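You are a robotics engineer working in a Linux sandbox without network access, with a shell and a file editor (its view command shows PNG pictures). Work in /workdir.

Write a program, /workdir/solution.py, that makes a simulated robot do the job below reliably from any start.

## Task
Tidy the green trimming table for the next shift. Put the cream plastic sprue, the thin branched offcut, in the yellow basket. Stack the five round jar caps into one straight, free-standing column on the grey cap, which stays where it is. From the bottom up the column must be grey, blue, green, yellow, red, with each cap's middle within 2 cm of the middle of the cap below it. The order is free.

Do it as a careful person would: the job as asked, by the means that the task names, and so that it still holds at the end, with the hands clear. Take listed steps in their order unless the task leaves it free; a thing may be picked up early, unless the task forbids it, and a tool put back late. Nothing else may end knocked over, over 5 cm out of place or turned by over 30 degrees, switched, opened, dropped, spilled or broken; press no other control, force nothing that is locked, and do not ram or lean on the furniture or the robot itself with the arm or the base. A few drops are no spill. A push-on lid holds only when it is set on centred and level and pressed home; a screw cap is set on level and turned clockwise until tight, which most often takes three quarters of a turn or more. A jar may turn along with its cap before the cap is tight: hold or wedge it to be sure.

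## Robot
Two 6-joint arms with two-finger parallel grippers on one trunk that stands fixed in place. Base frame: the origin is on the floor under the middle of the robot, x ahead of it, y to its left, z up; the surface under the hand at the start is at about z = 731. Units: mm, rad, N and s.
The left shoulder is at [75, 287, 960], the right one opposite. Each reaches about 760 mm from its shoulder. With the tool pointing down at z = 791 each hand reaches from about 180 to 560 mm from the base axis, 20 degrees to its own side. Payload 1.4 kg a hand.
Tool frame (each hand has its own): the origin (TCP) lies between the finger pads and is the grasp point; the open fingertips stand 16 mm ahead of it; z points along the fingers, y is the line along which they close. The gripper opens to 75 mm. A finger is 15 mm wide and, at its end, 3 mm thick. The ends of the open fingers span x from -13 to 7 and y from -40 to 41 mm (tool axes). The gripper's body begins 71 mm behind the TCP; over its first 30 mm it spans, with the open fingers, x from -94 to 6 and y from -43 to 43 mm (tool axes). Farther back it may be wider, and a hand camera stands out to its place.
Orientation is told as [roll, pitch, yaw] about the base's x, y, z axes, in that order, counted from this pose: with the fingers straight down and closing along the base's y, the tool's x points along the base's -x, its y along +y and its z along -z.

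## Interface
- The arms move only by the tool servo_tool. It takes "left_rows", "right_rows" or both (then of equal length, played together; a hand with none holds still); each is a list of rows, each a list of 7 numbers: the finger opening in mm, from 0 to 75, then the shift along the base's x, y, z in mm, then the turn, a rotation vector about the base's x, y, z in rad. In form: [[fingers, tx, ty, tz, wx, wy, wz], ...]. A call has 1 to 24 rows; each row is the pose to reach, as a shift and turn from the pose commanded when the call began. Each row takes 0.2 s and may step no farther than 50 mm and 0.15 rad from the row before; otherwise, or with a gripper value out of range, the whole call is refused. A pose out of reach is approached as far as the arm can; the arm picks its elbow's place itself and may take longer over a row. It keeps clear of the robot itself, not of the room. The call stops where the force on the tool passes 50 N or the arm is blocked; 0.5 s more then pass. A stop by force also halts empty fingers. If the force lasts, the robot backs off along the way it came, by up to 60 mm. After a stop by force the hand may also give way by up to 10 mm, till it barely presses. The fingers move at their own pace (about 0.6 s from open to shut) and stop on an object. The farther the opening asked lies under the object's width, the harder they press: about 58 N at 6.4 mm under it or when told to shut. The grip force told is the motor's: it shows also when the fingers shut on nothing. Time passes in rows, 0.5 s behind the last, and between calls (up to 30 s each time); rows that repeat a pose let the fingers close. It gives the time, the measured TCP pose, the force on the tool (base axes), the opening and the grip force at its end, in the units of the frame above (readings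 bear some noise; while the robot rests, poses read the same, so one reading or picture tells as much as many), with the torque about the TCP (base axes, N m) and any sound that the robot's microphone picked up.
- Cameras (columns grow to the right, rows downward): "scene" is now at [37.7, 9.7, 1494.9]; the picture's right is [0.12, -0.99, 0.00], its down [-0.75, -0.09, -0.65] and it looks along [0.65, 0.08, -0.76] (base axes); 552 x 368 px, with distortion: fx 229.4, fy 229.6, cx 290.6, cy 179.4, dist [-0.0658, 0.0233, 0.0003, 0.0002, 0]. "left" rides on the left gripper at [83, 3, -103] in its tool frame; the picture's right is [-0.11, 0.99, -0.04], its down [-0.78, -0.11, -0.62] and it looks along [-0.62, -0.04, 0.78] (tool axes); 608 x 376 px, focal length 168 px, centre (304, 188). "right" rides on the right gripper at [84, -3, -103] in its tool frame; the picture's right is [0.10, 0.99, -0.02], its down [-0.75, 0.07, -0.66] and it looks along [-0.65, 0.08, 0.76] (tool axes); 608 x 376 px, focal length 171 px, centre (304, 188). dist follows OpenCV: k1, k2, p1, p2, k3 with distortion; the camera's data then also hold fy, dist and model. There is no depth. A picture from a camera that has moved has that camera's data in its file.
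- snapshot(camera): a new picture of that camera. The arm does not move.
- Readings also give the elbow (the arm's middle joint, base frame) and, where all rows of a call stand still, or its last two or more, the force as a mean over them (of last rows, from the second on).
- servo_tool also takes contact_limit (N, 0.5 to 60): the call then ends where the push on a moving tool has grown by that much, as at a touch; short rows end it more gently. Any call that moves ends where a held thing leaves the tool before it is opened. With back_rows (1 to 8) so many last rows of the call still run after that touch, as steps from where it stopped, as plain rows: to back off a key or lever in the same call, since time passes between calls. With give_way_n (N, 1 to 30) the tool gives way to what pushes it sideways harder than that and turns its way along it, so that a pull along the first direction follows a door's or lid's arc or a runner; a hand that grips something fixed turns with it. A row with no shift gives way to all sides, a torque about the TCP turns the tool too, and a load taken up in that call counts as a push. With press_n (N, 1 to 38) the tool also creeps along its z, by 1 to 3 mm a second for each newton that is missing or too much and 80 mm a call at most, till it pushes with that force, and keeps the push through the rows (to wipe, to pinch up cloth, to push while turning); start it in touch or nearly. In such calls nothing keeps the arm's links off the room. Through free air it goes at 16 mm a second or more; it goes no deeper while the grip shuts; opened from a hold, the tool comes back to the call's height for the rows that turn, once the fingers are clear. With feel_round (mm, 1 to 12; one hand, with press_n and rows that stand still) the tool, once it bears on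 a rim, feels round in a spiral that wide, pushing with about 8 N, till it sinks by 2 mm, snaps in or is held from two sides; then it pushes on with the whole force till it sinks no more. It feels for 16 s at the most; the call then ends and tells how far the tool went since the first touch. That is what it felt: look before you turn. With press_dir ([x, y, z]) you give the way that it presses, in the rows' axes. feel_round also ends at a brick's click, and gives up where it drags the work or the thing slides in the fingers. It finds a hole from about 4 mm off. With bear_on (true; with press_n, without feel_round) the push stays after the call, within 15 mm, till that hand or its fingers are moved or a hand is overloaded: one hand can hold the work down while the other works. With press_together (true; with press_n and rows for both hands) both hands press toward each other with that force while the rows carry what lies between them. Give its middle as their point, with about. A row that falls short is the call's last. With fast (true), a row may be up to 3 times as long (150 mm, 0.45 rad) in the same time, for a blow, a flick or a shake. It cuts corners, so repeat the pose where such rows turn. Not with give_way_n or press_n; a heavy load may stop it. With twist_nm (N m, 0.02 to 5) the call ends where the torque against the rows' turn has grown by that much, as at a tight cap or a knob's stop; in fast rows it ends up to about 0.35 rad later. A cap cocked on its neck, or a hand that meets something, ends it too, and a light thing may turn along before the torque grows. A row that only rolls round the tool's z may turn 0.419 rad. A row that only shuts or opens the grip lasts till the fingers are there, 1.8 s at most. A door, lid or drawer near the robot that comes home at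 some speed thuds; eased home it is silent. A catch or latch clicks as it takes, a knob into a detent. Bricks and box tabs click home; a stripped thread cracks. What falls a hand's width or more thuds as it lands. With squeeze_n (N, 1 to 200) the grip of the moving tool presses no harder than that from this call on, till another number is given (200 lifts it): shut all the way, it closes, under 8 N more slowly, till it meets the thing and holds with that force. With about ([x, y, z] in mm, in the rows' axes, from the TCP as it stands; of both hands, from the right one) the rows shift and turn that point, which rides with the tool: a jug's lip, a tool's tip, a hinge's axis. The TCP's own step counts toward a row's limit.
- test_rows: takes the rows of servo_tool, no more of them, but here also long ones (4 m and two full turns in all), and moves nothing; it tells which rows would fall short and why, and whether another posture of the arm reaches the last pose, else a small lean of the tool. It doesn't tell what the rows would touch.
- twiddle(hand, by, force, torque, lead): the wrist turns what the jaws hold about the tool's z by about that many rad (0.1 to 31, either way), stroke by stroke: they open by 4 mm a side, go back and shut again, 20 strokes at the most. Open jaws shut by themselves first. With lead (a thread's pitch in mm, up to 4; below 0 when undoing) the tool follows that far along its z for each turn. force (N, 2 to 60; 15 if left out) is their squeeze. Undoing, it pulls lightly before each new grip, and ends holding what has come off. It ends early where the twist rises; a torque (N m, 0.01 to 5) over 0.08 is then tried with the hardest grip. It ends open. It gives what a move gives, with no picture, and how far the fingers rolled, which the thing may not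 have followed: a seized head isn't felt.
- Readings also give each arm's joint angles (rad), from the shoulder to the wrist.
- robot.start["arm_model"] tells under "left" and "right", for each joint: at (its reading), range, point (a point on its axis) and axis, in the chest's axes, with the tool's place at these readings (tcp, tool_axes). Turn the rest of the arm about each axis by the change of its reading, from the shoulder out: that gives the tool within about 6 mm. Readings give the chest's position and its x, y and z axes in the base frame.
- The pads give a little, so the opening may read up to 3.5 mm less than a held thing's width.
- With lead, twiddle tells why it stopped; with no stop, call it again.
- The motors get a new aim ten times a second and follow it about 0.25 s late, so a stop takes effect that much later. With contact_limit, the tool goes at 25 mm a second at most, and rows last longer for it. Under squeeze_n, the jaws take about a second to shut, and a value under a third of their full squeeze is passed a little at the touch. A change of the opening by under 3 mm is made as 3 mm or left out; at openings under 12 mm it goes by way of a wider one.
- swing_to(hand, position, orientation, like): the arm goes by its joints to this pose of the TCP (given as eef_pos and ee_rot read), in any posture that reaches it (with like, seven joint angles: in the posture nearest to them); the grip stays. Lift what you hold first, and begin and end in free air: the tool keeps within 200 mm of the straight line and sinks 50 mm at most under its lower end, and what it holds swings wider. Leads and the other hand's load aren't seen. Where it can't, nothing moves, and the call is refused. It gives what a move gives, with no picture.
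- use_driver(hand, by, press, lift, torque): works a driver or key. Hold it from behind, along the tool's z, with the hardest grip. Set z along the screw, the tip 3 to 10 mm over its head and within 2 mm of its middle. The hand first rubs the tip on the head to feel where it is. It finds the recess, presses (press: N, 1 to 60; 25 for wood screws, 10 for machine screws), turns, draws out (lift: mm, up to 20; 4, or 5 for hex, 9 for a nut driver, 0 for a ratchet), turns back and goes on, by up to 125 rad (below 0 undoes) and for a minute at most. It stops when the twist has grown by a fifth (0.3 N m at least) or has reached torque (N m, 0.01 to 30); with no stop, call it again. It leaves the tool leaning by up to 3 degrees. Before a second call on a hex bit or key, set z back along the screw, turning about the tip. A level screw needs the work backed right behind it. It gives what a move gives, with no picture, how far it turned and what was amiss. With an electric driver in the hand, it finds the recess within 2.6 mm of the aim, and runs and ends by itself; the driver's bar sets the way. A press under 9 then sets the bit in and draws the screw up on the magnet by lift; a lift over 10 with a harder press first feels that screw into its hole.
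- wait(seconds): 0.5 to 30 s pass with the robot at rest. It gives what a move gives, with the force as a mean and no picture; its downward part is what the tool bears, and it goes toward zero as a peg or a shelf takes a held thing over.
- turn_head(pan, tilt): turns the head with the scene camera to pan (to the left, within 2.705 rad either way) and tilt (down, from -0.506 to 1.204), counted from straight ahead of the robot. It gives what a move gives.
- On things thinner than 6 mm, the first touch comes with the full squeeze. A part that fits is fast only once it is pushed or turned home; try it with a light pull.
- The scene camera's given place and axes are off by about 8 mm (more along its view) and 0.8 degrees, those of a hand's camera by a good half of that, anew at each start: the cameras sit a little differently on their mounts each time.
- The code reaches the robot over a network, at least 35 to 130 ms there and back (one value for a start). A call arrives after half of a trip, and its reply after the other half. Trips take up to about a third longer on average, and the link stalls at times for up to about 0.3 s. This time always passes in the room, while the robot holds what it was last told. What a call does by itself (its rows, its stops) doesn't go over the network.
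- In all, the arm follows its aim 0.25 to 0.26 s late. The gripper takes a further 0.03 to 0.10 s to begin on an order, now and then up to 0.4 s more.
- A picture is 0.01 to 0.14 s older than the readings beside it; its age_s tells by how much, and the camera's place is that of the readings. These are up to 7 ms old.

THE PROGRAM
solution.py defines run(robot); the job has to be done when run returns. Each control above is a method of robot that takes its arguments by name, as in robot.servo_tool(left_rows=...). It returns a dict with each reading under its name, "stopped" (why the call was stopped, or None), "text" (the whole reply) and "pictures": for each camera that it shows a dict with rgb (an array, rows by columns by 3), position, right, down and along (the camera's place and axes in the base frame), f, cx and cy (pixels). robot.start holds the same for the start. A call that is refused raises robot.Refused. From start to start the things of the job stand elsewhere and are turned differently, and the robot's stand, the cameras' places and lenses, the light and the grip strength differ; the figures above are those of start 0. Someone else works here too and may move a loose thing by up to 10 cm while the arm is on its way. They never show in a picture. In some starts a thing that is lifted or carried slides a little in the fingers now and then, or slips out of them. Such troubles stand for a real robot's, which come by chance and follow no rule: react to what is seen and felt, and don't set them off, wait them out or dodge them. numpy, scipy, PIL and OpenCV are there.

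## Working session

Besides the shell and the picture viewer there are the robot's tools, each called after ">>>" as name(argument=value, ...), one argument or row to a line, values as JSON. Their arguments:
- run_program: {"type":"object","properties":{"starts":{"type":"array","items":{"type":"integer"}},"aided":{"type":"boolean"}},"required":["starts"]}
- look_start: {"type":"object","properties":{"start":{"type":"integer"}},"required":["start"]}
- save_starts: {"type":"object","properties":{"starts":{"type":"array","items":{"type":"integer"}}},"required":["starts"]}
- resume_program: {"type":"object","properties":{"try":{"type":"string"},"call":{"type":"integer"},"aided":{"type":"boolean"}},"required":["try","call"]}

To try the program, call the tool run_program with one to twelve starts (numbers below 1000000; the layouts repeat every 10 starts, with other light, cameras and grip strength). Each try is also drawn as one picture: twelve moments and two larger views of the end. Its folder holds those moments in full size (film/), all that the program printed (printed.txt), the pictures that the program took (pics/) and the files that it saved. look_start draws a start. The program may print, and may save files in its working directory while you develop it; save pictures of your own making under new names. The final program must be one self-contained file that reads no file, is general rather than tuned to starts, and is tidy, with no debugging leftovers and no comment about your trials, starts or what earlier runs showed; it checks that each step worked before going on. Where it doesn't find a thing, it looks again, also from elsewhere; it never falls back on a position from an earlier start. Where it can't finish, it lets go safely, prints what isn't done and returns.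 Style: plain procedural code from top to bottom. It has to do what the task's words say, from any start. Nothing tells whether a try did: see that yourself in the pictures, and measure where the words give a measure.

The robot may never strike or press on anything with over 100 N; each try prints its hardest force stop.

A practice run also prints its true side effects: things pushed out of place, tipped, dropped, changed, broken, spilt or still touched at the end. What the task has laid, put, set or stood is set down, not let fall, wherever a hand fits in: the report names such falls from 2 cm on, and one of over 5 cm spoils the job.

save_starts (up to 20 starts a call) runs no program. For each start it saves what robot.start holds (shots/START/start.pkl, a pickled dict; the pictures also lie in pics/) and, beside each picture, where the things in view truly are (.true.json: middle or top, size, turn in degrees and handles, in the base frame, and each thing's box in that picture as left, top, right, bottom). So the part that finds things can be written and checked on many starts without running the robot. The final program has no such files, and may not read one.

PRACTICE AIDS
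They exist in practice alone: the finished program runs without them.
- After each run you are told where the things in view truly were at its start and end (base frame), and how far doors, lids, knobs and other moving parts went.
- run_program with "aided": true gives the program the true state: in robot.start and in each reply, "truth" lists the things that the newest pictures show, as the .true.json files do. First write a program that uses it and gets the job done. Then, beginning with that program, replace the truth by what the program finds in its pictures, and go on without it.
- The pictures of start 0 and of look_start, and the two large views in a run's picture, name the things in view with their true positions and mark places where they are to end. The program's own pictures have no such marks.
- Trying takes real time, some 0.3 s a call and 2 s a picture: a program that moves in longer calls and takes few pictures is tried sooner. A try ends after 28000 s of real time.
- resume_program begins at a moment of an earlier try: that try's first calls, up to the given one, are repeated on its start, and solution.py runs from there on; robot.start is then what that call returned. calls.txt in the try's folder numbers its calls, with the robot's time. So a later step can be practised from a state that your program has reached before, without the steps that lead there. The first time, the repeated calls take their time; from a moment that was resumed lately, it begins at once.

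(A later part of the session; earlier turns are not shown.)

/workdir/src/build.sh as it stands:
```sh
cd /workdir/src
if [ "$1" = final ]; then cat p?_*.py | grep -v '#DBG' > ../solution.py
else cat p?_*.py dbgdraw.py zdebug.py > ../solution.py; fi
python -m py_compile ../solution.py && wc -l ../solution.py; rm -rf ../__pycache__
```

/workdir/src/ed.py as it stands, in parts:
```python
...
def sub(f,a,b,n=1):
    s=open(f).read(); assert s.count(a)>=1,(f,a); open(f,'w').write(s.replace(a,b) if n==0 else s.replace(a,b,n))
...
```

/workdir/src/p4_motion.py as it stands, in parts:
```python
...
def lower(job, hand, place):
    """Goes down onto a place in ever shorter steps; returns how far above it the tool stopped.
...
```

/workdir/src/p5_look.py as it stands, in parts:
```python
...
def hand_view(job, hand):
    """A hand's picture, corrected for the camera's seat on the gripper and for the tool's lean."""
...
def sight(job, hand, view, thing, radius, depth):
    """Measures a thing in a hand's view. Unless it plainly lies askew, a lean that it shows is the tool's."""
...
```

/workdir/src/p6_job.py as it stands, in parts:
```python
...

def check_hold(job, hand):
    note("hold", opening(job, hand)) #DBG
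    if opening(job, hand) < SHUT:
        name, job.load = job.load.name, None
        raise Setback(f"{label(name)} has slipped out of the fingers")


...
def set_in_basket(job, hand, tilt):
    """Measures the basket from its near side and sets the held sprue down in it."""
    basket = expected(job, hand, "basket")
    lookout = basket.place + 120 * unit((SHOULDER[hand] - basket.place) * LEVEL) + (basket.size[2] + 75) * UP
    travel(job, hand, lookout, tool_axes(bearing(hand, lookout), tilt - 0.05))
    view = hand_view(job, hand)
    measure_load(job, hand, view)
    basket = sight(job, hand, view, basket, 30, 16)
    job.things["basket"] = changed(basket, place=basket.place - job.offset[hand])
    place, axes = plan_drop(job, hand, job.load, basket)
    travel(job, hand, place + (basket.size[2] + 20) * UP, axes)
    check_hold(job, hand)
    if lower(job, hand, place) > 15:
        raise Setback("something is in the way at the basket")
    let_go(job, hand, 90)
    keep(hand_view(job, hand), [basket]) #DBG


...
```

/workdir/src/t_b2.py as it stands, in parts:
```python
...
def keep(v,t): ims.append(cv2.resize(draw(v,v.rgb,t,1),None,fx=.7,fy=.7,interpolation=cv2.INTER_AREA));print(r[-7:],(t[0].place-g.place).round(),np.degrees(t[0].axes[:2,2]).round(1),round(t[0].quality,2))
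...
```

```bash
cd /workdir/src && cat zdebug.py dbgdraw.py ed.py res.py; ls /workdir /workdir/dev; ls -d /workdir/*/ | head -30
```

```text
import pickle as _pickle, traceback as _tb
class _Spy:
    def __init__(s,r): s._r=r; s.log=[('start',{},r.start)]; s.start=r.start; s.Refused=r.Refused
    def __getattr__(s,n):
        f=getattr(s._r,n)
        def g(**k):
            r=f(**k); q=dict(r); q['pictures']={c:{a:b for a,b in p.items() if a!='rgb'} for c,p in r.get('pictures',{}).items()}
            s.log.append((n,k,q)); return r
        return g
_run=run
def run(robot):
    global SPY
    SPY=spy=_Spy(robot)
    try: _run(spy)
    except Exception: print(_tb.format_exc())
    spy.log[0]=('start',{},{k:v for k,v in robot.start.items() if k!='pictures'})
    _pickle.dump(spy.log,open('log.pkl','wb'))
    open('notes.txt','w').write('\n'.join(_NOTES)+'\n')
    if _KEPT:
        while len(_KEPT)%10: _KEPT.append(0*_KEPT[0])
        cv2.imwrite('fits.png',np.vstack([np.hstack(_KEPT[i:i+10]) for i in range(0,len(_KEPT),10)]))
_NOTES=[];_KEPT=[]
def note(*a):
    _NOTES.append(f'[{len(SPY.log)-1}] '+' '.join(str(np.round(np.float64(x),1).tolist()).replace(', ',' ') if isinstance(x,(np.ndarray,float,np.floating)) else str(x) for x in a))
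def keep(view,things):
    t=things[0]
    im=draw(view,view.rgb,things,2,90) if t.name in COLUMN else cv2.resize(draw(view,view.rgb,things,1,90 if t.name=='sprue' else 150),(180,180),interpolation=cv2.INTER_AREA)
    cv2.putText(im,str(len(SPY.log)-1),(2,12),0,.45,(255,255,255));_KEPT.append(im)
def draw(view,rgb,things,scale=3,R=None):
    im=cv2.resize(rgb[...,::-1],None,fx=scale,fy=scale,interpolation=cv2.INTER_CUBIC)
    for t in things:
        t=getattr(t,'apparent',t)
        px=project(view,placed(t,outline_points(view,t,60 if t.name not in COLUMN else 30)[0]))
        for u in px: cv2.circle(im,tuple(np.int32(((u+.5)*scale-.5)*16)),12,(255,0,255),-1,cv2.LINE_AA,4)
    if R:
        c=px.mean(0)*scale if len(px) else np.array([300,200.]);im=cv2.getRectSubPix(im,(2*R,2*R),(float(int(c[0]))+.5,float(int(c[1]))+.5))
    return im
import re
def sub(f,a,b,n=1):
    s=open(f).read(); assert s.count(a)>=1,(f,a); open(f,'w').write(s.replace(a,b) if n==0 else s.replace(a,b,n))
def put(f,name,text):
    s=open(f).read(); m=re.search(r'^def '+name+r'\(.*?(?=\n\n\n|\n+\Z)',s,flags=re.S|re.M); assert m,name
    open(f,'w').write(s[:m.start()]+text.strip('\n')+s[m.end():])
import sys,glob,pickle,re,numpy as np
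N=('sprue','basket','blue','grey','green','yellow','red')
for r in sorted(glob.glob(f'/workdir/runs/{sys.argv[1]}_start*')):
    L=pickle.load(open(r+'/log.pkl','rb'))
    S=[x[2]['truth'] for x in L if x[0]=='snapshot' and x[1]['camera']=='scene' and x[2].get('truth')]
    notes=open(r+'/notes.txt').read()
    line=r.split('/')[-1]
    if S:
        A,B=dict(zip(N,S[0])),dict(zip(N,S[-1]));c=lambda T,n:np.array(T[n]['centre'])
        col=[c(B,n) for n in ('grey','blue','green','yellow','red')];d=np.diff(col,axis=0)
        line+=f" offs {np.hypot(d[:,0],d[:,1]).round().astype(int)} dz {d[:,2].astype(int)} tot {np.hypot(*(col[-1]-col[0])[:2]):.0f} grey {np.linalg.norm(c(A,'grey')-c(B,'grey')):.0f} bask {np.linalg.norm(c(A,'basket')-c(B,'basket')):.0f} spr {(c(B,'sprue')-c(B,'basket')).astype(int)}"
    line+=' seat '+' '.join('%.0f'%np.hypot(float(a),float(b)) for a,b in re.findall(r'seated \[(\S+) (\S+)',notes))
    line+=' | '+' '.join(re.findall(r'(?:fall|gap|inside) \d+',notes))
    print(line,' '.join(x[:60] for x in re.findall(r'\[\d+\] (?:SETBACK|SHORT|aside).*',notes)[:5]),'LEANT' if any('leant' in x[2].get('text','') for x in L) else '')
/workdir:
dev
pics
runs
shots
solution.py
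src
start0

/workdir/dev:
a_main.py
a_main2.py
a_motion.py
b_vision.py
base0.py
bask.py
bask2.py
c.png
capt.py
col.py
crop.py
data.py
geo.py
kin.py
m1.png
m2.png
m3.png
mont.py
reach.py
tips.py
tips2.py
truth.py
v009
z_debug.py
/workdir/dev/
/workdir/pics/
/workdir/runs/
/workdir/shots/
/workdir/src/
/workdir/start0/
```

```bash
cd /workdir/src && python - <<'E'
from ed import *
sub('p6_job.py','''    check_hold(job, hand)
    if lower(job, hand, place) > 15:''','''    check_hold(job, hand)
    sight(job, hand, hand_view(job, hand), basket, 16, 8)
    if lower(job, hand, place) > 15:''')
sub('p6_job.py','''    keep(hand_view(job, hand), [basket]) #DBG
''','')
E
sh build.sh
```

```text
979 ../solution.py
```

>>> run_program(
  starts=[29,30,31,33,34,36,38,39,42,45,47,51],
  aided=true,
)

```text
start 29: the program ran to its end; ended at 360 s after 242 calls; force stops 0; side effects: none; picture: runs/013_start29/film.png
truly, at the start (base frame, mm): sprue middle [583.0, -203.0, 753.0], turned 16.0 degrees; runner basket middle [709.0, -16.0, 760.0], turned 105.0 degrees; jar closure middle [565.0, 119.0, 740.0], turned 112.0 degrees; jar closure middle [422.0, 42.0, 740.0], turned 64.0 degrees; jar closure middle [422.0, -152.0, 740.0], turned 124.0 degrees; jar closure middle [402.0, -45.0, 740.0], turned 56.0 degrees; jar closure middle [266.0, -198.0, 740.0], turned 168.0 degrees; work sheet clipboard middle [584.0, -482.0, 1031.0], turned -142.0 degrees
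truly, at the end (base frame, mm): sprue middle [722.0, -51.0, 756.0], turned 23.0 degrees; runner basket middle [709.0, -16.0, 760.0], turned 105.0 degrees; jar closure middle [423.0, 44.0, 757.0], turned 97.0 degrees; jar closure middle [422.0, 42.0, 740.0], turned 64.0 degrees; jar closure middle [422.0, 46.0, 774.0], turned 137.0 degrees; jar closure middle [425.0, 46.0, 791.0], turned 66.0 degrees; jar closure middle [426.0, 47.0, 809.0], turned -159.0 degrees; first piece clipboard middle [385.0, -639.0, 1031.0], turned -142.0 degrees; table two lamp switch middle [260.0, -682.0, 791.0], turned to 0.0 degrees (shut 0.0, open 90.0); work sheet clipboard middle [584.0, -482.0, 1031.0], turned -142.0 degrees
truly, parts that move: table two lamp switch turns from 0 (shut) to 90 (open) degrees: 0 at the start, 0 to 0 on the way, 0 at the end
Looking again: the right hand does not see the green cap where it was

start 30: the program ran to its end; ended at 355 s after 238 calls; force stops 0; side effects: none; picture: runs/013_start30/film.png
truly, at the start (base frame, mm): sprue middle [558.0, -78.0, 754.0], turned 54.0 degrees; runner basket middle [734.0, 93.0, 760.0], turned -153.0 degrees; jar closure middle [644.0, 265.0, 739.0], turned -88.0 degrees; jar closure middle [485.0, 84.0, 739.0], turned 20.0 degrees; jar closure middle [404.0, -54.0, 739.0], turned 145.0 degrees; jar closure middle [294.0, -106.0, 739.0], turned 61.0 degrees; jar closure middle [407.0, -180.0, 739.0], turned -119.0 degrees
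truly, at the end (base frame, mm): sprue middle [708.0, 77.0, 756.0], turned 83.0 degrees; runner basket middle [734.0, 93.0, 760.0], turned -153.0 degrees; jar closure middle [484.0, 83.0, 757.0], turned -111.0 degrees; jar closure middle [485.0, 84.0, 739.0], turned 20.0 degrees; jar closure middle [482.0, 83.0, 774.0], turned 165.0 degrees; jar closure middle [481.0, 83.0, 791.0], turned 93.0 degrees; jar closure middle [481.0, 83.0, 809.0], turned -96.0 degrees; table two lamp switch middle [392.0, -632.0, 790.0], turned to 0.0 degrees (shut 0.0, open 90.0); first piece clipboard middle [509.0, -571.0, 1031.0], turned -134.0 degrees; work sheet clipboard middle [685.0, -388.0, 1031.0], turned -134.0 degrees
truly, parts that move: table two lamp switch turns from 0 (shut) to 90 (open) degrees: 0 at the start, 0 to 0 on the way, 0 at the end

start 31: the program ran to its end; ended at 362 s after 223 calls; force stops 0; side effects: none; picture: runs/013_start31/film.png
truly, at the start (base frame, mm): sprue middle [523.0, -43.0, 745.0], turned 58.0 degrees; runner basket middle [749.0, 110.0, 749.0], turned 110.0 degrees; jar closure middle [533.0, 204.0, 729.0], turned 27.0 degrees; jar closure middle [539.0, 65.0, 729.0], turned -7.0 degrees; jar closure middle [419.0, -35.0, 729.0], turned 4.0 degrees; jar closure middle [358.0, -92.0, 729.0], turned -110.0 degrees; jar closure middle [343.0, -207.0, 729.0], turned -59.0 degrees; work sheet clipboard middle [666.0, -370.0, 1018.0], turned -133.0 degrees
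truly, at the end (base frame, mm): sprue middle [739.0, 134.0, 748.0], turned 79.0 degrees; runner basket middle [749.0, 110.0, 749.0], turned 110.0 degrees; jar closure middle [541.0, 64.0, 746.0], turned 13.0 degrees; jar closure middle [539.0, 65.0, 729.0], turned -7.0 degrees; jar closure middle [542.0, 64.0, 763.0], turned 19.0 degrees; jar closure middle [544.0, 65.0, 780.0], turned -84.0 degrees; jar closure middle [543.0, 68.0, 797.0], turned -25.0 degrees; table two lamp switch middle [379.0, -618.0, 779.0], turned to 0.0 degrees (shut 0.0, open 90.0); first piece clipboard middle [495.0, -555.0, 1018.0], turned -133.0 degrees; work sheet clipboard middle [666.0, -370.0, 1018.0], turned -133.0 degrees
truly, parts that move: table two lamp switch turns from 0 (shut) to 90 (open) degrees: 0 at the start, 0 to 0 on the way, 0 at the end

start 33: the program ran to its end; ended at 342 s after 236 calls; force stops 0; side effects: none; picture: runs/013_start33/film.png
truly, at the start (base frame, mm): sprue middle [474.0, -56.0, 744.0], turned 61.0 degrees; runner basket middle [695.0, -11.0, 751.0], turned -33.0 degrees; jar closure middle [542.0, 157.0, 731.0], turned 75.0 degrees; jar closure middle [487.0, 95.0, 731.0], turned 72.0 degrees; jar closure middle [358.0, -21.0, 731.0], turned 161.0 degrees; jar closure middle [346.0, -96.0, 731.0], turned -21.0 degrees; jar closure middle [441.0, -209.0, 731.0], turned -49.0 degrees
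truly, at the end (base frame, mm): sprue middle [651.0, 8.0, 747.0], turned 55.0 degrees; runner basket middle [695.0, -11.0, 751.0], turned -33.0 degrees; jar closure middle [487.0, 95.0, 747.0], turned 67.0 degrees; jar closure middle [487.0, 95.0, 731.0], turned 73.0 degrees; jar closure middle [487.0, 97.0, 765.0], turned -179.0 degrees; jar closure middle [486.0, 98.0, 782.0], turned 5.0 degrees; jar closure middle [488.0, 95.0, 799.0], turned -20.0 degrees; table two lamp switch middle [441.0, -647.0, 781.0], turned to 0.0 degrees (shut 0.0, open 90.0); first piece clipboard middle [550.0, -577.0, 1018.0], turned -129.0 degrees; work sheet clipboard middle [707.0, -382.0, 1018.0], turned -129.0 degrees
truly, parts that move: table two lamp switch turns from 0 (shut) to 90 (open) degrees: 0 at the start, 0 to 0 on the way, 0 at the end

start 34: the program ran to its end; ended at 362 s after 234 calls; force stops 0; side effects: none; picture: runs/013_start34/film.png
truly, at the start (base frame, mm): sprue middle [483.0, -199.0, 756.0], turned -84.0 degrees; runner basket middle [775.0, 137.0, 761.0], turned 20.0 degrees; jar closure middle [484.0, 189.0, 742.0], turned -70.0 degrees; jar closure middle [585.0, 91.0, 742.0], turned 147.0 degrees; jar closure middle [474.0, 40.0, 742.0], turned -143.0 degrees; jar closure middle [334.0, -23.0, 742.0], turned 116.0 degrees; jar closure middle [376.0, -99.0, 742.0], turned 53.0 degrees; table two lamp switch middle [426.0, -613.0, 792.0], turned to 0.0 degrees (shut 0.0, open 90.0); first piece clipboard middle [538.0, -546.0, 1030.0], turned -131.0 degrees
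truly, at the end (base frame, mm): sprue middle [762.0, 141.0, 759.0], turned -27.0 degrees; runner basket middle [775.0, 137.0, 761.0], turned 20.0 degrees; jar closure middle [585.0, 92.0, 759.0], turned -70.0 degrees; jar closure middle [586.0, 90.0, 742.0], turned 147.0 degrees; jar closure middle [584.0, 93.0, 776.0], turned -132.0 degrees; jar closure middle [585.0, 94.0, 793.0], turned 143.0 degrees; jar closure middle [582.0, 96.0, 810.0], turned 82.0 degrees; table two lamp switch middle [426.0, -613.0, 792.0], turned to 0.0 degrees (shut 0.0, open 90.0); first piece clipboard middle [538.0, -546.0, 1030.0], turned -131.0 degrees; work sheet clipboard middle [702.0, -355.0, 1030.0], turned -131.0 degrees
truly, parts that move: table two lamp switch turns from 0 (shut) to 90 (open) degrees: 0 at the start, 0 to 0 on the way, 0 at the end
Looking again: the left hand does not see the blue cap where it was

start 36: the program ran to its end; ended at 367 s after 241 calls; force stops 0; side effects: none; picture: runs/013_start36/film.png
truly, at the start (base frame, mm): sprue middle [458.0, -98.0, 765.0], turned -100.0 degrees; runner basket middle [731.0, 45.0, 772.0], turned -71.0 degrees; jar closure middle [583.0, 153.0, 751.0], turned -32.0 degrees; jar closure middle [470.0, 116.0, 751.0], turned -144.0 degrees; jar closure middle [413.0, 28.0, 751.0], turned -145.0 degrees; jar closure middle [347.0, -66.0, 751.0], turned -62.0 degrees; jar closure middle [437.0, -224.0, 751.0], turned -178.0 degrees
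truly, at the end (base frame, mm): sprue middle [699.0, 78.0, 768.0], turned -75.0 degrees; runner basket middle [731.0, 45.0, 772.0], turned -71.0 degrees; jar closure middle [469.0, 118.0, 768.0], turned -42.0 degrees; jar closure middle [470.0, 116.0, 751.0], turned -144.0 degrees; jar closure middle [469.0, 118.0, 786.0], turned -132.0 degrees; jar closure middle [467.0, 120.0, 804.0], turned -35.0 degrees; jar closure middle [465.0, 119.0, 822.0], turned -144.0 degrees; table two lamp switch middle [408.0, -633.0, 803.0], turned to -0.0 degrees (shut 0.0, open 90.0); first piece clipboard middle [522.0, -569.0, 1049.0], turned -132.0 degrees; work sheet clipboard middle [691.0, -385.0, 1049.0], turned -132.0 degrees
truly, parts that move: table two lamp switch turns from 0 (shut) to 90 (open) degrees: -0 at the start, -0 to -0 on the way, -0 at the end

start 38: the program ran to its end; ended at 875 s after 445 calls; force stops 0; side effects: none; picture: runs/013_start38/film.png
truly, at the start (base frame, mm): sprue middle [564.0, -86.0, 726.0], turned 150.0 degrees; runner basket middle [692.0, 63.0, 731.0], turned 156.0 degrees; jar closure middle [501.0, 178.0, 711.0], turned 76.0 degrees; jar closure middle [478.0, 30.0, 711.0], turned -39.0 degrees; jar closure middle [364.0, 59.0, 711.0], turned 46.0 degrees; jar closure middle [315.0, -15.0, 711.0], turned 103.0 degrees; jar closure middle [408.0, -189.0, 711.0], turned -108.0 degrees; work sheet clipboard middle [648.0, -347.0, 989.0], turned -129.0 degrees; first piece clipboard middle [494.0, -534.0, 989.0], turned -129.0 degrees
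truly, at the end (base frame, mm): sprue middle [682.0, 82.0, 729.0], turned 168.0 degrees; runner basket middle [692.0, 63.0, 731.0], turned 156.0 degrees; jar closure middle [365.0, 58.0, 711.0], turned 60.0 degrees; jar closure middle [478.0, 29.0, 711.0], turned -38.0 degrees; jar closure middle [365.0, 58.0, 727.0], turned 38.0 degrees; jar closure middle [315.0, -15.0, 711.0], turned 103.0 degrees; jar closure middle [408.0, -189.0, 711.0], turned -108.0 degrees; table two lamp switch middle [387.0, -601.0, 760.0], turned to 0.0 degrees (shut 0.0, open 90.0); first piece clipboard middle [494.0, -534.0, 989.0], turned -129.0 degrees; work sheet clipboard middle [648.0, -347.0, 989.0], turned -129.0 degrees
truly, parts that move: table two lamp switch turns from 0 (shut) to 90 (open) degrees: 0 at the start, 0 to 0 on the way, 0 at the end
Looking again: the left hand does not see the blue cap where it was
Looking again: the blue cap is not to be seen
Looking again: the blue cap is not to be seen
Looking again: the left hand does not see the blue cap where it was
Looking again: the left hand does not see the blue cap where it was
Looking again: the blue cap is not to be seen
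Looking again: the left hand does not see the blue cap where it was
Looking again: the left hand does not see the blue cap where it was
Looking again: the blue cap is not to be seen
Looking again: the left hand does not see the blue cap where it was
Looking again: the left hand does not see the blue cap where it was
Looking again: the left hand does not see the blue cap where it was
Looking again: the left hand does not see the blue cap where it was
Looking again: the left hand does not see the blue cap where it was
Looking again: the left hand does not see the blue cap where it was
Looking again: the left hand does not see the blue cap where it was
Looking again: the blue cap is not to be seen
Looking again: the left hand does not see the blue cap where it was
Looking again: the left hand does not see the blue cap where it was
Looking again: the left hand does not see the blue cap where it was
Looking again: the left hand does not see the blue cap where it was
Looking again: the left hand does not see the blue cap where it was
Looking again: the blue cap is not to be seen
Not done: only 1 of the 5 caps are stacked.

start 39: the program ran to its end; ended at 359 s after 237 calls; force stops 0; side effects: none; picture: runs/013_start39/film.png
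truly, at the start (base frame, mm): sprue middle [583.0, -203.0, 753.0], turned 16.0 degrees; runner basket middle [709.0, -16.0, 760.0], turned 105.0 degrees; jar closure middle [565.0, 119.0, 740.0], turned 112.0 degrees; jar closure middle [422.0, 42.0, 740.0], turned 64.0 degrees; jar closure middle [422.0, -152.0, 740.0], turned 124.0 degrees; jar closure middle [402.0, -45.0, 740.0], turned 56.0 degrees; jar closure middle [266.0, -198.0, 740.0], turned 168.0 degrees; work sheet clipboard middle [584.0, -482.0, 1031.0], turned -142.0 degrees; first piece clipboard middle [385.0, -639.0, 1031.0], turned -142.0 degrees
truly, at the end (base frame, mm): sprue middle [723.0, -56.0, 756.0], turned 16.0 degrees; runner basket middle [709.0, -16.0, 760.0], turned 105.0 degrees; jar closure middle [419.0, 46.0, 757.0], turned 96.0 degrees; jar closure middle [422.0, 42.0, 739.0], turned 64.0 degrees; jar closure middle [418.0, 45.0, 774.0], turned 143.0 degrees; jar closure middle [421.0, 49.0, 791.0], turned 61.0 degrees; jar closure middle [420.0, 52.0, 809.0], turned -160.0 degrees; first piece clipboard middle [385.0, -639.0, 1031.0], turned -142.0 degrees; table two lamp switch middle [260.0, -682.0, 791.0], turned to 0.0 degrees (shut 0.0, open 90.0); work sheet clipboard middle [584.0, -482.0, 1031.0], turned -142.0 degrees
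truly, parts that move: table two lamp switch turns from 0 (shut) to 90 (open) degrees: 0 at the start, 0 to 0 on the way, 0 at the end

start 42: the program ran to its end; ended at 356 s after 235 calls; force stops 0; side effects: sprue was let fall 2 cm into its place; picture: runs/013_start42/film.png
truly, at the start (base frame, mm): sprue middle [579.0, -69.0, 794.0], turned -68.0 degrees; runner basket middle [791.0, 105.0, 797.0], turned 40.0 degrees; jar closure middle [584.0, 273.0, 779.0], turned -165.0 degrees; jar closure middle [508.0, 114.0, 779.0], turned 110.0 degrees; jar closure middle [453.0, 185.0, 779.0], turned -64.0 degrees; jar closure middle [267.0, -41.0, 779.0], turned -37.0 degrees; jar closure middle [417.0, -70.0, 779.0], turned 158.0 degrees
truly, at the end (base frame, mm): sprue middle [755.0, 77.0, 797.0], turned -50.0 degrees; runner basket middle [791.0, 105.0, 797.0], turned 40.0 degrees; jar closure middle [506.0, 114.0, 797.0], turned 175.0 degrees; jar closure middle [508.0, 113.0, 779.0], turned 110.0 degrees; jar closure middle [503.0, 114.0, 815.0], turned -33.0 degrees; jar closure middle [501.0, 116.0, 833.0], turned 10.0 degrees; jar closure middle [499.0, 119.0, 851.0], turned -179.0 degrees; table two lamp switch middle [420.0, -571.0, 832.0], turned to 0.0 degrees (shut 0.0, open 90.0); first piece clipboard middle [529.0, -503.0, 1082.0], turned -131.0 degrees; work sheet clipboard middle [690.0, -315.0, 1082.0], turned -131.0 degrees
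truly, parts that move: table two lamp switch turns from 0 (shut) to 90 (open) degrees: 0 at the start, 0 to 0 on the way, 0 at the end
Looking again: the left hand does not see the green cap where it was

start 45: the program ran to its end; ended at 363 s after 236 calls; force stops 0; side effects: none; picture: runs/013_start45/film.png
truly, at the start (base frame, mm): sprue middle [486.0, 7.0, 734.0], turned -91.0 degrees; runner basket middle [522.0, 247.0, 740.0], turned 45.0 degrees; jar closure middle [270.0, 1.0, 720.0], turned -175.0 degrees; jar closure middle [306.0, 86.0, 720.0], turned -26.0 degrees; jar closure middle [363.0, -24.0, 720.0], turned 37.0 degrees; jar closure middle [404.0, -253.0, 720.0], turned 112.0 degrees; jar closure middle [305.0, -122.0, 720.0], turned 2.0 degrees; work sheet clipboard middle [780.0, -189.0, 1005.0], turned -89.0 degrees
truly, at the end (base frame, mm): sprue middle [500.0, 222.0, 737.0], turned -63.0 degrees; runner basket middle [522.0, 247.0, 740.0], turned 45.0 degrees; jar closure middle [307.0, 84.0, 737.0], turned 178.0 degrees; jar closure middle [307.0, 86.0, 720.0], turned -26.0 degrees; jar closure middle [305.0, 81.0, 754.0], turned 51.0 degrees; jar closure middle [304.0, 79.0, 771.0], turned 161.0 degrees; jar closure middle [303.0, 81.0, 788.0], turned 9.0 degrees

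start 47: the program ran to its end; ended at 375 s after 238 calls; force stops 0; side effects: none; picture: runs/013_start47/film.png
truly, at the start (base frame, mm): sprue middle [478.0, -283.0, 754.0], turned 125.0 degrees; runner basket middle [717.0, -58.0, 758.0], turned -134.0 degrees; jar closure middle [570.0, 99.0, 740.0], turned -160.0 degrees; jar closure middle [458.0, -2.0, 740.0], turned 90.0 degrees; jar closure middle [408.0, -84.0, 740.0], turned 169.0 degrees; jar closure middle [296.0, -233.0, 740.0], turned -37.0 degrees; jar closure middle [442.0, -193.0, 740.0], turned 172.0 degrees; work sheet clipboard middle [599.0, -493.0, 1030.0], turned -141.0 degrees; first piece clipboard middle [410.0, -648.0, 1031.0], turned -141.0 degrees
truly, at the end (base frame, mm): sprue middle [695.0, -81.0, 757.0], turned 144.0 degrees; runner basket middle [717.0, -58.0, 758.0], turned -134.0 degrees; jar closure middle [457.0, -1.0, 757.0], turned -175.0 degrees; jar closure middle [458.0, -2.0, 740.0], turned 90.0 degrees; jar closure middle [457.0, -1.0, 774.0], turned -179.0 degrees; jar closure middle [456.0, 1.0, 792.0], turned -6.0 degrees; jar closure middle [454.0, -1.0, 809.0], turned -159.0 degrees; first piece clipboard middle [410.0, -648.0, 1031.0], turned -141.0 degrees; table two lamp switch middle [291.0, -693.0, 791.0], turned to 0.0 degrees (shut 0.0, open 90.0); work sheet clipboard middle [599.0, -493.0, 1030.0], turned -141.0 degrees
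truly, parts that move: table two lamp switch turns from 0 (shut) to 90 (open) degrees: 0 at the start, 0 to 0 on the way, 0 at the end

start 51: the program ran to its end; ended at 345 s after 226 calls; force stops 0; side effects: none; picture: runs/013_start51/film.png
truly, at the start (base frame, mm): sprue middle [523.0, -43.0, 745.0], turned 58.0 degrees; runner basket middle [749.0, 110.0, 749.0], turned 110.0 degrees; jar closure middle [533.0, 204.0, 729.0], turned 27.0 degrees; jar closure middle [539.0, 65.0, 729.0], turned -7.0 degrees; jar closure middle [419.0, -35.0, 729.0], turned 4.0 degrees; jar closure middle [358.0, -92.0, 729.0], turned -110.0 degrees; jar closure middle [343.0, -207.0, 729.0], turned -59.0 degrees
truly, at the end (base frame, mm): sprue middle [738.0, 132.0, 748.0], turned 90.0 degrees; runner basket middle [749.0, 110.0, 749.0], turned 110.0 degrees; jar closure middle [537.0, 64.0, 746.0], turned 13.0 degrees; jar closure middle [539.0, 64.0, 729.0], turned -7.0 degrees; jar closure middle [535.0, 66.0, 763.0], turned 20.0 degrees; jar closure middle [536.0, 67.0, 780.0], turned -84.0 degrees; jar closure middle [534.0, 68.0, 798.0], turned -26.0 degrees; table two lamp switch middle [379.0, -618.0, 779.0], turned to 0.0 degrees (shut 0.0, open 90.0); first piece clipboard middle [495.0, -555.0, 1018.0], turned -133.0 degrees; work sheet clipboard middle [666.0, -370.0, 1018.0], turned -133.0 degrees
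truly, parts that move: table two lamp switch turns from 0 (shut) to 90 (open) degrees: 0 at the start, 0 to 0 on the way, 0 at the end
```

```bash
cd /workdir/src && python res.py 013; cat moved.py; python moved.py blue,green,grey /workdir/runs/013_start38; grep -v "lower\|mount" /workdir/runs/013_start38/notes.txt | sed -n 1,150p | cut -c1-150
```

```text
013_start29 offs [2 2 3 1] dz [17 17 17 18] tot 6 grey 0 bask 0 spr [ 13 -35  -4] seat 1 1 3 2 | gap 21 inside 31 fall 8 [113] SETBACK the right hand does not see the green cap wher 
013_start30 offs [1 2 1 0] dz [18 17 17 18] tot 4 grey 0 bask 0 spr [-26 -16  -4] seat 1 1 0 0 | gap 16 inside 27 fall 15  
013_start31 offs [2 1 2 3] dz [17 17 17 17] tot 5 grey 0 bask 0 spr [-10  24  -1] seat 3 3 1 2 | gap 21 inside 31 fall 12  
013_start33 offs [0 2 1 4] dz [16 18 17 17] tot 1 grey 0 bask 0 spr [-44  19  -4] seat 1 1 2 4 | gap 19 inside 29 fall 11  
013_start34 offs [2 1 1 4] dz [17 17 17 17] tot 7 grey 1 bask 0 spr [-13   4  -2] seat 2 2 1 3 | gap 20 inside 29 fall 14 [63] SETBACK the left hand does not see the blue cap where i 
013_start36 offs [2 0 3 2] dz [17 18 18 18] tot 6 grey 0 bask 0 spr [-32  33  -4] seat 1 1 1 1 | gap 23 inside 30 fall 10  
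013_start38 offs [117   0  88 197] dz [  0  16 -16   0] tot 229 grey 1 bask 0 spr [-10  19  -2] seat 3 10 | gap 25 inside 32 fall 0 [152] SETBACK the left hand does not see the blue cap where  [178] SETBACK the blue cap is not to be seen [190] SETBACK the blue cap is not to be seen [201] SETBACK the left hand does not see the blue cap where  [215] SETBACK the left hand does not see the blue cap where  
013_start39 offs [5 1 5 3] dz [18 17 17 18] tot 10 grey 1 bask 0 spr [ 14 -40  -4] seat 4 3 6 1 | gap 20 inside 35 fall 8  
013_start42 offs [2 3 3 4] dz [18 18 18 18] tot 11 grey 1 bask 0 spr [-36 -28   0] seat 1 1 1 0 | gap 20 inside 23 fall 27 [106] SETBACK the left hand does not see the green cap where 
013_start45 offs [2 4 2 2] dz [17 17 17 17] tot 6 grey 1 bask 0 spr [-22 -25  -3] seat 1 3 2 0 | gap 24 inside 28 fall 2  
013_start47 offs [1 0 2 3] dz [17 17 18 17] tot 4 grey 0 bask 0 spr [-22 -23  -1] seat 1 1 0 1 | gap 22 inside 26 fall 9  
013_start51 offs [2 3 1 2] dz [17 17 17 18] tot 6 grey 1 bask 0 spr [-11  22  -1] seat 2 1 1 1 | gap 22 inside 30 fall 2  
import sys,pickle,numpy as np
N=('sprue','basket','blue','grey','green','yellow','red')
for r in sys.argv[2:]:
    L=pickle.load(open(r+'/log.pkl','rb'));prev={};print(r)
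    for i,(n,a,x) in enumerate(L):
        if 'left_eef_pos' in x: last=x
        T=x.get('truth')
        if T and len(T)>=7:
            for nm,t in zip(N,T):
                if nm not in sys.argv[1]: continue
                c=np.array(t['centre'])
                if nm in prev and np.linalg.norm(c-prev[nm][1])>3: print(' ',prev[nm][0],'->',i,n,nm,prev[nm][1],c,t['yaw'],t.get('tilt'),'L',np.round(last['left_eef_pos']),'R',np.round(last['right_eef_pos']),last['time'])
                prev[nm]=(i,c)
/workdir/runs/013_start38
  78 -> 79 servo_tool blue [501. 177. 711.] [492. 179. 727.] 76.0 2 L [495. 172. 741.] R [ 291. -380.  888.] 131.7
  79 -> 80 servo_tool blue [492. 179. 727.] [493. 179. 734.] 76.0 1 L [496. 172. 748.] R [ 291. -380.  888.] 132.7
  80 -> 81 servo_tool blue [493. 179. 734.] [488.  25. 790.] 59.0 1 L [488.  12. 807.] R [ 291. -380.  888.] 135.4
  81 -> 82 servo_tool blue [488.  25. 790.] [488.  25. 785.] 59.0 1 L [489.  12. 801.] R [ 291. -380.  888.] 136.9
  85 -> 86 servo_tool blue [489.  24. 783.] [478.  29. 761.] 59.0 1 L [478.  16. 778.] R [ 291. -380.  888.] 139.7
  86 -> 87 servo_tool blue [478.  29. 761.] [480.  27. 756.] 59.0 1 L [480.  13. 772.] R [ 291. -380.  888.] 140.9
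  87 -> 88 servo_tool blue [480.  27. 756.] [478.  28. 748.] 59.0 1 L [479.  15. 764.] R [ 291. -380.  888.] 142.1
  88 -> 89 servo_tool blue [478.  28. 748.] [476.  29. 740.] 58.0 1 L [477.  16. 756.] R [ 291. -380.  888.] 143.8
  89 -> 90 servo_tool blue [476.  29. 740.] [475.  29. 737.] 58.0 1 L [476.  17. 752.] R [ 291. -380.  888.] 144.8
  90 -> 91 servo_tool blue [475.  29. 737.] [474.  30. 733.] 58.0 1 L [476.  17. 749.] R [ 291. -380.  888.] 145.8
  117 -> 118 servo_tool green [363.  59. 711.] [358.  64. 731.] 46.0 1 L [360.  50. 747.] R [ 291. -380.  888.] 186.6
  118 -> 119 servo_tool green [358.  64. 731.] [357.  64. 748.] 46.0 2 L [359.  50. 764.] R [ 291. -380.  888.] 187.8
  119 -> 120 servo_tool green [357.  64. 748.] [485.  18. 820.] 51.0 0 L [487.   8. 837.] R [ 291. -380.  888.] 189.8
  120 -> 121 servo_tool green [485.  18. 820.] [486.  17. 806.] 51.0 0 L [488.   6. 822.] R [ 291. -380.  888.] 190.8
  122 -> 123 servo_tool green [486.  17. 806.] [486.  20. 799.] 51.0 0 L [488.   9. 816.] R [ 291. -380.  888.] 192.0
  124 -> 125 servo_tool green [486.  20. 799.] [478.  27. 778.] 51.0 0 L [480.  16. 795.] R [ 291. -380.  888.] 193.7
  125 -> 126 servo_tool green [478.  27. 778.] [478.  28. 771.] 51.0 0 L [480.  17. 787.] R [ 291. -380.  888.] 195.2
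  126 -> 127 servo_tool green [478.  28. 771.] [480.  28. 764.] 51.0 0 L [482.  16. 780.] R [ 291. -380.  888.] 196.4
  127 -> 128 servo_tool green [480.  28. 764.] [477.  30. 758.] 51.0 0 L [479.  17. 774.] R [ 291. -380.  888.] 197.6
  128 -> 129 servo_tool green [477.  30. 758.] [477.  29. 751.] 51.0 0 L [479.  17. 767.] R [ 291. -380.  888.] 199.3
  133 -> 134 servo_tool blue [479.  27. 727.] [476.  21. 727.] 58.0 0 L [480.  17. 759.] R [ 291. -380.  888.] 205.7
  133 -> 134 servo_tool green [479.  29. 744.] [475.  20. 744.] 51.0 0 L [480.  17. 759.] R [ 291. -380.  888.] 205.7
  147 -> 148 servo_tool blue [476.  20. 727.] [473.  22. 746.] 65.0 1 L [471.  11. 777.] R [ 291. -380.  888.] 224.2
  147 -> 148 servo_tool green [476.  20. 744.] [472.  22. 763.] 44.0 2 L [471.  11. 777.] R [ 291. -380.  888.] 224.2
  148 -> 149 servo_tool blue [473.  22. 746.] [472.  21. 762.] 65.0 1 L [470.  10. 794.] R [ 291. -380.  888.] 226.0
  148 -> 149 servo_tool green [472.  22. 763.] [472.  22. 779.] 44.0 2 L [470.  10. 794.] R [ 291. -380.  888.] 226.0
  149 -> 150 servo_tool blue [472.  21. 762.] [481.  21. 790.] 65.0 1 L [480.  12. 822.] R [ 291. -380.  888.] 227.2
  149 -> 150 servo_tool green [472.  22. 779.] [480.  21. 807.] 44.0 2 L [480.  12. 822.] R [ 291. -380.  888.] 227.2
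  150 -> 151 servo_tool blue [481.  21. 790.] [484.  20. 783.] 65.0 0 L [482.  12. 814.] R [ 291. -380.  888.] 228.4
  150 -> 151 servo_tool green [480.  21. 807.] [483.  21. 800.] 44.0 1 L [482.  12. 814.] R [ 291. -380.  888.] 228.4
  152 -> 153 servo_tool blue [484.  21. 783.] [482.  22. 788.] 65.0 1 L [481.  14. 819.] R [ 291. -380.  888.] 230.1
  152 -> 153 servo_tool green [483.  21. 800.] [481.  22. 804.] 44.0 2 L [481.  14. 819.] R [ 291. -380.  888.] 230.1
  153 -> 154 servo_tool blue [482.  22. 788.] [362.  60. 736.] 60.0 1 L [360.  49. 766.] R [ 291. -380.  888.] 232.2
  153 -> 154 servo_tool green [481.  22. 804.] [362.  60. 753.] 39.0 1 L [360.  49. 766.] R [ 291. -380.  888.] 232.2
  154 -> 155 servo_tool blue [362.  60. 736.] [367.  57. 733.] 60.0 1 L [363.  46. 762.] R [ 291. -380.  888.] 233.2
  154 -> 155 servo_tool green [362.  60. 753.] [366.  57. 750.] 38.0 0 L [363.  46. 762.] R [ 291. -380.  888.] 233.2
  155 -> 156 servo_tool blue [367.  57. 733.] [365.  58. 716.] 60.0 0 L [362.  47. 746.] R [ 291. -380.  888.] 234.6
  155 -> 156 servo_tool green [366.  57. 750.] [364.  59. 733.] 38.0 0 L [362.  47. 746.] R [ 291. -380.  888.] 234.6
  156 -> 157 servo_tool blue [365.  58. 716.] [365.  58. 711.] 60.0 0 L [362.  47. 740.] R [ 291. -380.  888.] 235.8
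  156 -> 157 servo_tool green [364.  59. 733.] [364.  59. 728.] 38.0 1 L [362.  47. 740.] R [ 291. -380.  888.] 235.8
[4] survey grey [458.7 38.7 735.0] 43.3 q 61.8
[4] survey basket [671.6 71.4 735.0] 212.6 q 63.0
[4] survey blue [482.2 184.3 735.0] 42.3 q 83.2
[4] survey green [347.8 67.9 735.0] 44.9 q 58.4
[4] survey yellow [302.9 -4.7 735.0] 39.9 q 76.5
[4] survey red [391.4 -175.9 735.0] 40.5 q 80.5
[4] survey sprue [544.0 -74.1 735.0] 84.9 q 45.4
[4] sprue left 631.7 47.3 46.0
[6] sight blue [519.2 176.0 699.9] off [37.0 -8.3 -35.1] lean [-0.9 -1.1] q 86.8
[8] sight blue [509.1 170.2 701.9] off [-6.9 -2.2 2.9] lean [-1.7 -0.6] q 84.4
[10] sight blue [506.1 168.7 702.7] off [-0.1 -0.5 0.9] lean [-1.0 0.4] q 84.7
[14] survey grey [477.0 40.1 702.7] 44.9 q 63.9
[14] survey basket [699.8 74.3 702.7] 221.6 q 60.6
[14] survey blue [501.7 192.4 702.7] 43.9 q 83.5
[14] survey green [361.7 71.5 702.7] 46.4 q 55.3
[14] survey yellow [314.7 -4.9 702.7] 41.5 q 76.5
[14] survey red [407.0 -183.4 702.7] 42.0 q 80.7
[14] survey sprue [566.2 -77.2 702.7] 87.8 q 46.0
[14] offset left [3.2 -23.3 0.0] lean [2.1 3.2 -0.7]
[16] survey grey [477.2 40.2 702.7] 45.1 q 64.0
[16] survey basket [699.5 74.5 702.7] 221.7 q 59.8
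[16] survey blue [501.7 192.3 702.7] 43.9 q 83.3
[16] survey green [361.4 71.0 702.7] 46.5 q 57.3
[16] survey yellow [314.7 -4.9 702.7] 41.4 q 76.8
[16] survey red [407.0 -183.4 702.7] 42.1 q 80.1
[16] survey sprue [566.4 -77.3 702.7] 87.4 q 46.6
[16] sprue left 668.1 50.0 46.0
[16] lift 24
[21] sight sprue [562.1 -99.8 715.7] off [-7.5 0.7 13.0] lean [0.2 0.2] q 57.4
[23] sight sprue [561.6 -100.3 715.6] off [-0.8 -0.9 -0.1] lean [0.2 0.2] q 54.7
[35] picked [27.4 0.0 29.3]
[36] hold 6.4
[36] lift 42
[40] hold 6.4
[40] sight sprue [593.8 92.1 804.0] off [-0.1 0.1 1.1] lean [-1.0 0.5] q 36.3
[40] load [26.7 0.1 28.5]
[40] sight basket [697.8 54.7 710.1] off [-4.9 3.5 7.4] lean [0.1 0.5] q 55.2
[40] drop gap 25.8 inside 32.5 reach 24.4 fall 0.9 air 0.0 tilt 46.0 yaw 0.0 0 6000
[40] lift 24
[43] hold 6.4
[44] sight basket [696.0 53.8 711.4] off [-1.9 -2.1 1.6] lean [-0.0 0.1] q 39.6
[55] hold 6.2
[60] survey grey [477.3 40.5 702.7] 45.0 q 62.8
[60] survey basket [700.9 73.8 702.7] 221.0 q 61.7
[60] survey blue [501.7 192.4 702.7] 44.0 q 83.5
[60] survey green [361.6 71.2 702.7] 46.5 q 54.8
[60] survey yellow [314.7 -4.9 702.7] 41.5 q 76.5
[60] survey red [407.1 -183.6 702.7] 42.0 q 80.7
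[60] survey sprue [554.9 408.9 702.7] 80.5 q 9.4
[60] in basket 12.9
[62] survey grey [477.3 40.4 702.7] 45.0 q 63.2
[62] survey basket [701.5 73.6 702.7] 220.7 q 62.6
[62] survey blue [501.7 192.3 702.7] 43.9 q 83.8
[62] survey green [361.4 71.3 702.7] 46.0 q 56.6
[62] survey yellow [314.7 -4.8 702.7] 41.5 q 77.0
[62] survey red [407.0 -183.4 702.7] 42.0 q 80.9
[62] survey sprue [550.8 405.5 702.7] 90.7 q 8.5
[62] in basket 12.9
[62] column 1 1 0.0
[62] plan blue left tilt 20.0 100.0
[64] sight blue [505.6 169.0 702.0] off [0.7 0.0 -0.7] lean [-0.0 -0.0] q 84.5
[66] sight blue [505.2 169.0 702.8] off [-0.4 0.1 0.8] lean [-0.1 -0.2] q 82.9
[78] picked [5.9 0.7 21.0]
[79] hold 43.1
[79] lift 6
[82] hold 43.1
[83] sight grey [479.0 15.1 705.7] off [-1.5 -2.0 3.0] lean [0.0 0.1] q 70.8
[85] hold 43.1
[85] sight blue [490.0 9.6 780.8] off [-1.0 -0.0 2.5] lean [0.6 -0.7] q 74.8
[85] load [5.8 -0.6 18.4]
[85] sight grey [478.4 15.0 705.7] off [-0.7 -0.3 0.1] lean [-0.0 0.0] q 70.4
[94] hold 43.1
[97] sight blue [480.6 13.4 723.7] off [2.3 -1.7 0.7] lean [-0.1 0.2] q 81.4
[97] seated [2.2 -1.5 17.9]
[101] survey grey [726.5 497.7 702.7] 45.1 q 11.0
[101] survey blue [476.9 37.8 720.0] 44.6 q 64.5
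[101] survey basket [699.3 74.5 702.7] 221.9 q 62.3
[101] survey green [361.4 70.9 702.7] 46.8 q 57.5
[101] survey yellow [314.7 -4.8 702.7] 41.5 q 76.6
[101] survey red [407.0 -183.4 702.7] 42.0 q 80.8
[101] survey sprue [551.2 405.6 702.7] 80.6 q 8.9
[101] in basket 13.6
[101] column 2 2 2.6
[101] plan green left tilt 20.0 100.0
[103] sight green [366.1 44.7 703.8] off [1.5 -3.0 1.1] lean [0.1 0.1] q 63.6
[105] sight green [366.1 43.9 704.4] off [-0.1 -0.9 0.6] lean [-0.5 0.1] q 62.0
[117] picked [5.9 0.7 20.6]
[118] hold 43.0
[118] lift 18
[121] hold 43.0
[122] sight blue [479.4 16.3 722.4] off [-0.6 1.7 2.4] lean [0.2 0.1] q 80.7
[124] hold 43.0
[124] sight green [488.8 8.1 796.1] off [-0.7 0.1 2.0] lean [0.3 -0.2] q 66.6
[124] load [5.8 -0.3 18.6]
[124] sight blue [479.7 16.3 722.2] off [-0.1 -0.0 -0.1] lean [0.1 -0.1] q 80.8
[133] hold 43.0
[136] sight green [477.2 6.3 740.0] off [-2.6 -9.9 0.5] lean [-0.0 0.1] q 76.2
[136] seated [-2.6 -9.8 17.7]
[147] picked [1.9 -0.5 18.4]
[148] hold 42.6
[148] lift 18
[151] hold 42.6
[152] sight blue [499.0 1.7 734.3] off [19.2 -14.4 12.2] lean [0.0 0.0] q 2.4
[152] SETBACK the left hand does not see the blue cap where it was
[152] lift 12
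[155] hold 42.6
[161] hold 42.7
[163] lift 12
[168] survey grey [477.4 40.1 702.7] 44.7 q 61.6
[168] survey basket [699.2 74.6 702.7] 222.0 q 60.9
[168] survey blue [274.2 417.1 702.7] 44.7 q 19.4
[168] survey green [373.4 72.5 702.7] 41.9 q 47.9
[168] survey yellow [314.7 -4.8 702.7] 41.5 q 76.8
[168] survey red [407.0 -183.4 702.7] 42.0 q 80.5
[168] survey sprue [569.6 420.7 702.7] 91.2 q 7.9
[168] in basket 13.7
[170] survey blue [273.6 428.2 702.7] 44.7 q 13.8
[170] survey sprue [529.5 392.4 702.7] 90.4 q 5.8
[172] survey blue [272.1 407.2 702.7] 45.1 q 16.0
[172] survey sprue [570.8 415.5 702.7] 81.4 q 8.7
[175] survey blue [200.9 4.0 702.7] 44.2 q 13.6
[175] survey sprue [868.4 367.8 702.7] 78.6 q 11.2
[178] survey blue [356.0 207.3 702.7] 43.7 q 26.1
[178] survey sprue [895.0 297.9 702.7] 78.9 q 8.5
[178] column 1 1 0.0
[178] SETBACK the blue cap is not to be seen
[180] survey grey [477.0 39.8 702.7] 45.2 q 63.4
[180] survey basket [704.6 72.2 702.7] 219.6 q 63.7
[180] survey blue [274.8 417.2 702.7] 44.8 q 14.5
[180] survey green [373.5 71.0 702.7] 41.6 q 51.6
[180] survey yellow [313.8 -5.2 702.7] 41.5 q 79.2
[180] survey red [407.6 -183.4 702.7] 41.8 q 81.0
[180] survey sprue [571.6 421.8 702.7] 86.4 q 8.1
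[180] in basket 11.8
[182] survey blue [274.3 428.6 702.7] 45.2 q 16.8
[182] survey sprue [542.7 402.8 702.7] 80.5 q 5.9
[184] survey blue [273.3 407.6 702.7] 45.2 q 13.7
[184] survey sprue [555.7 404.3 702.7] 86.1 q 9.6
[187] survey blue [200.6 4.5 702.7] 45.3 q 13.5
[187] survey sprue [867.4 368.5 702.7] 78.6 q 9.9
[190] survey blue [356.2 206.9 702.7] 43.3 q 28.4
[190] survey sprue [905.4 302.3 702.7] 79.1 q 8.4
[190] column 1 1 0.0
[190] SETBACK the blue cap is not to be seen
[192] survey grey [477.3 39.8 702.7] 45.6 q 63.2
[192] survey basket [700.0 74.2 702.7] 221.2 q 59.7
[192] survey blue [275.4 417.6 702.7] 45.0 q 14.6
[192] survey green [374.4 71.5 702.7] 41.9 q 46.4
[192] survey yellow [314.1 -4.9 702.7] 41.8 q 78.1
[192] survey red [407.6 -183.2 702.7] 41.7 q 80.2
```

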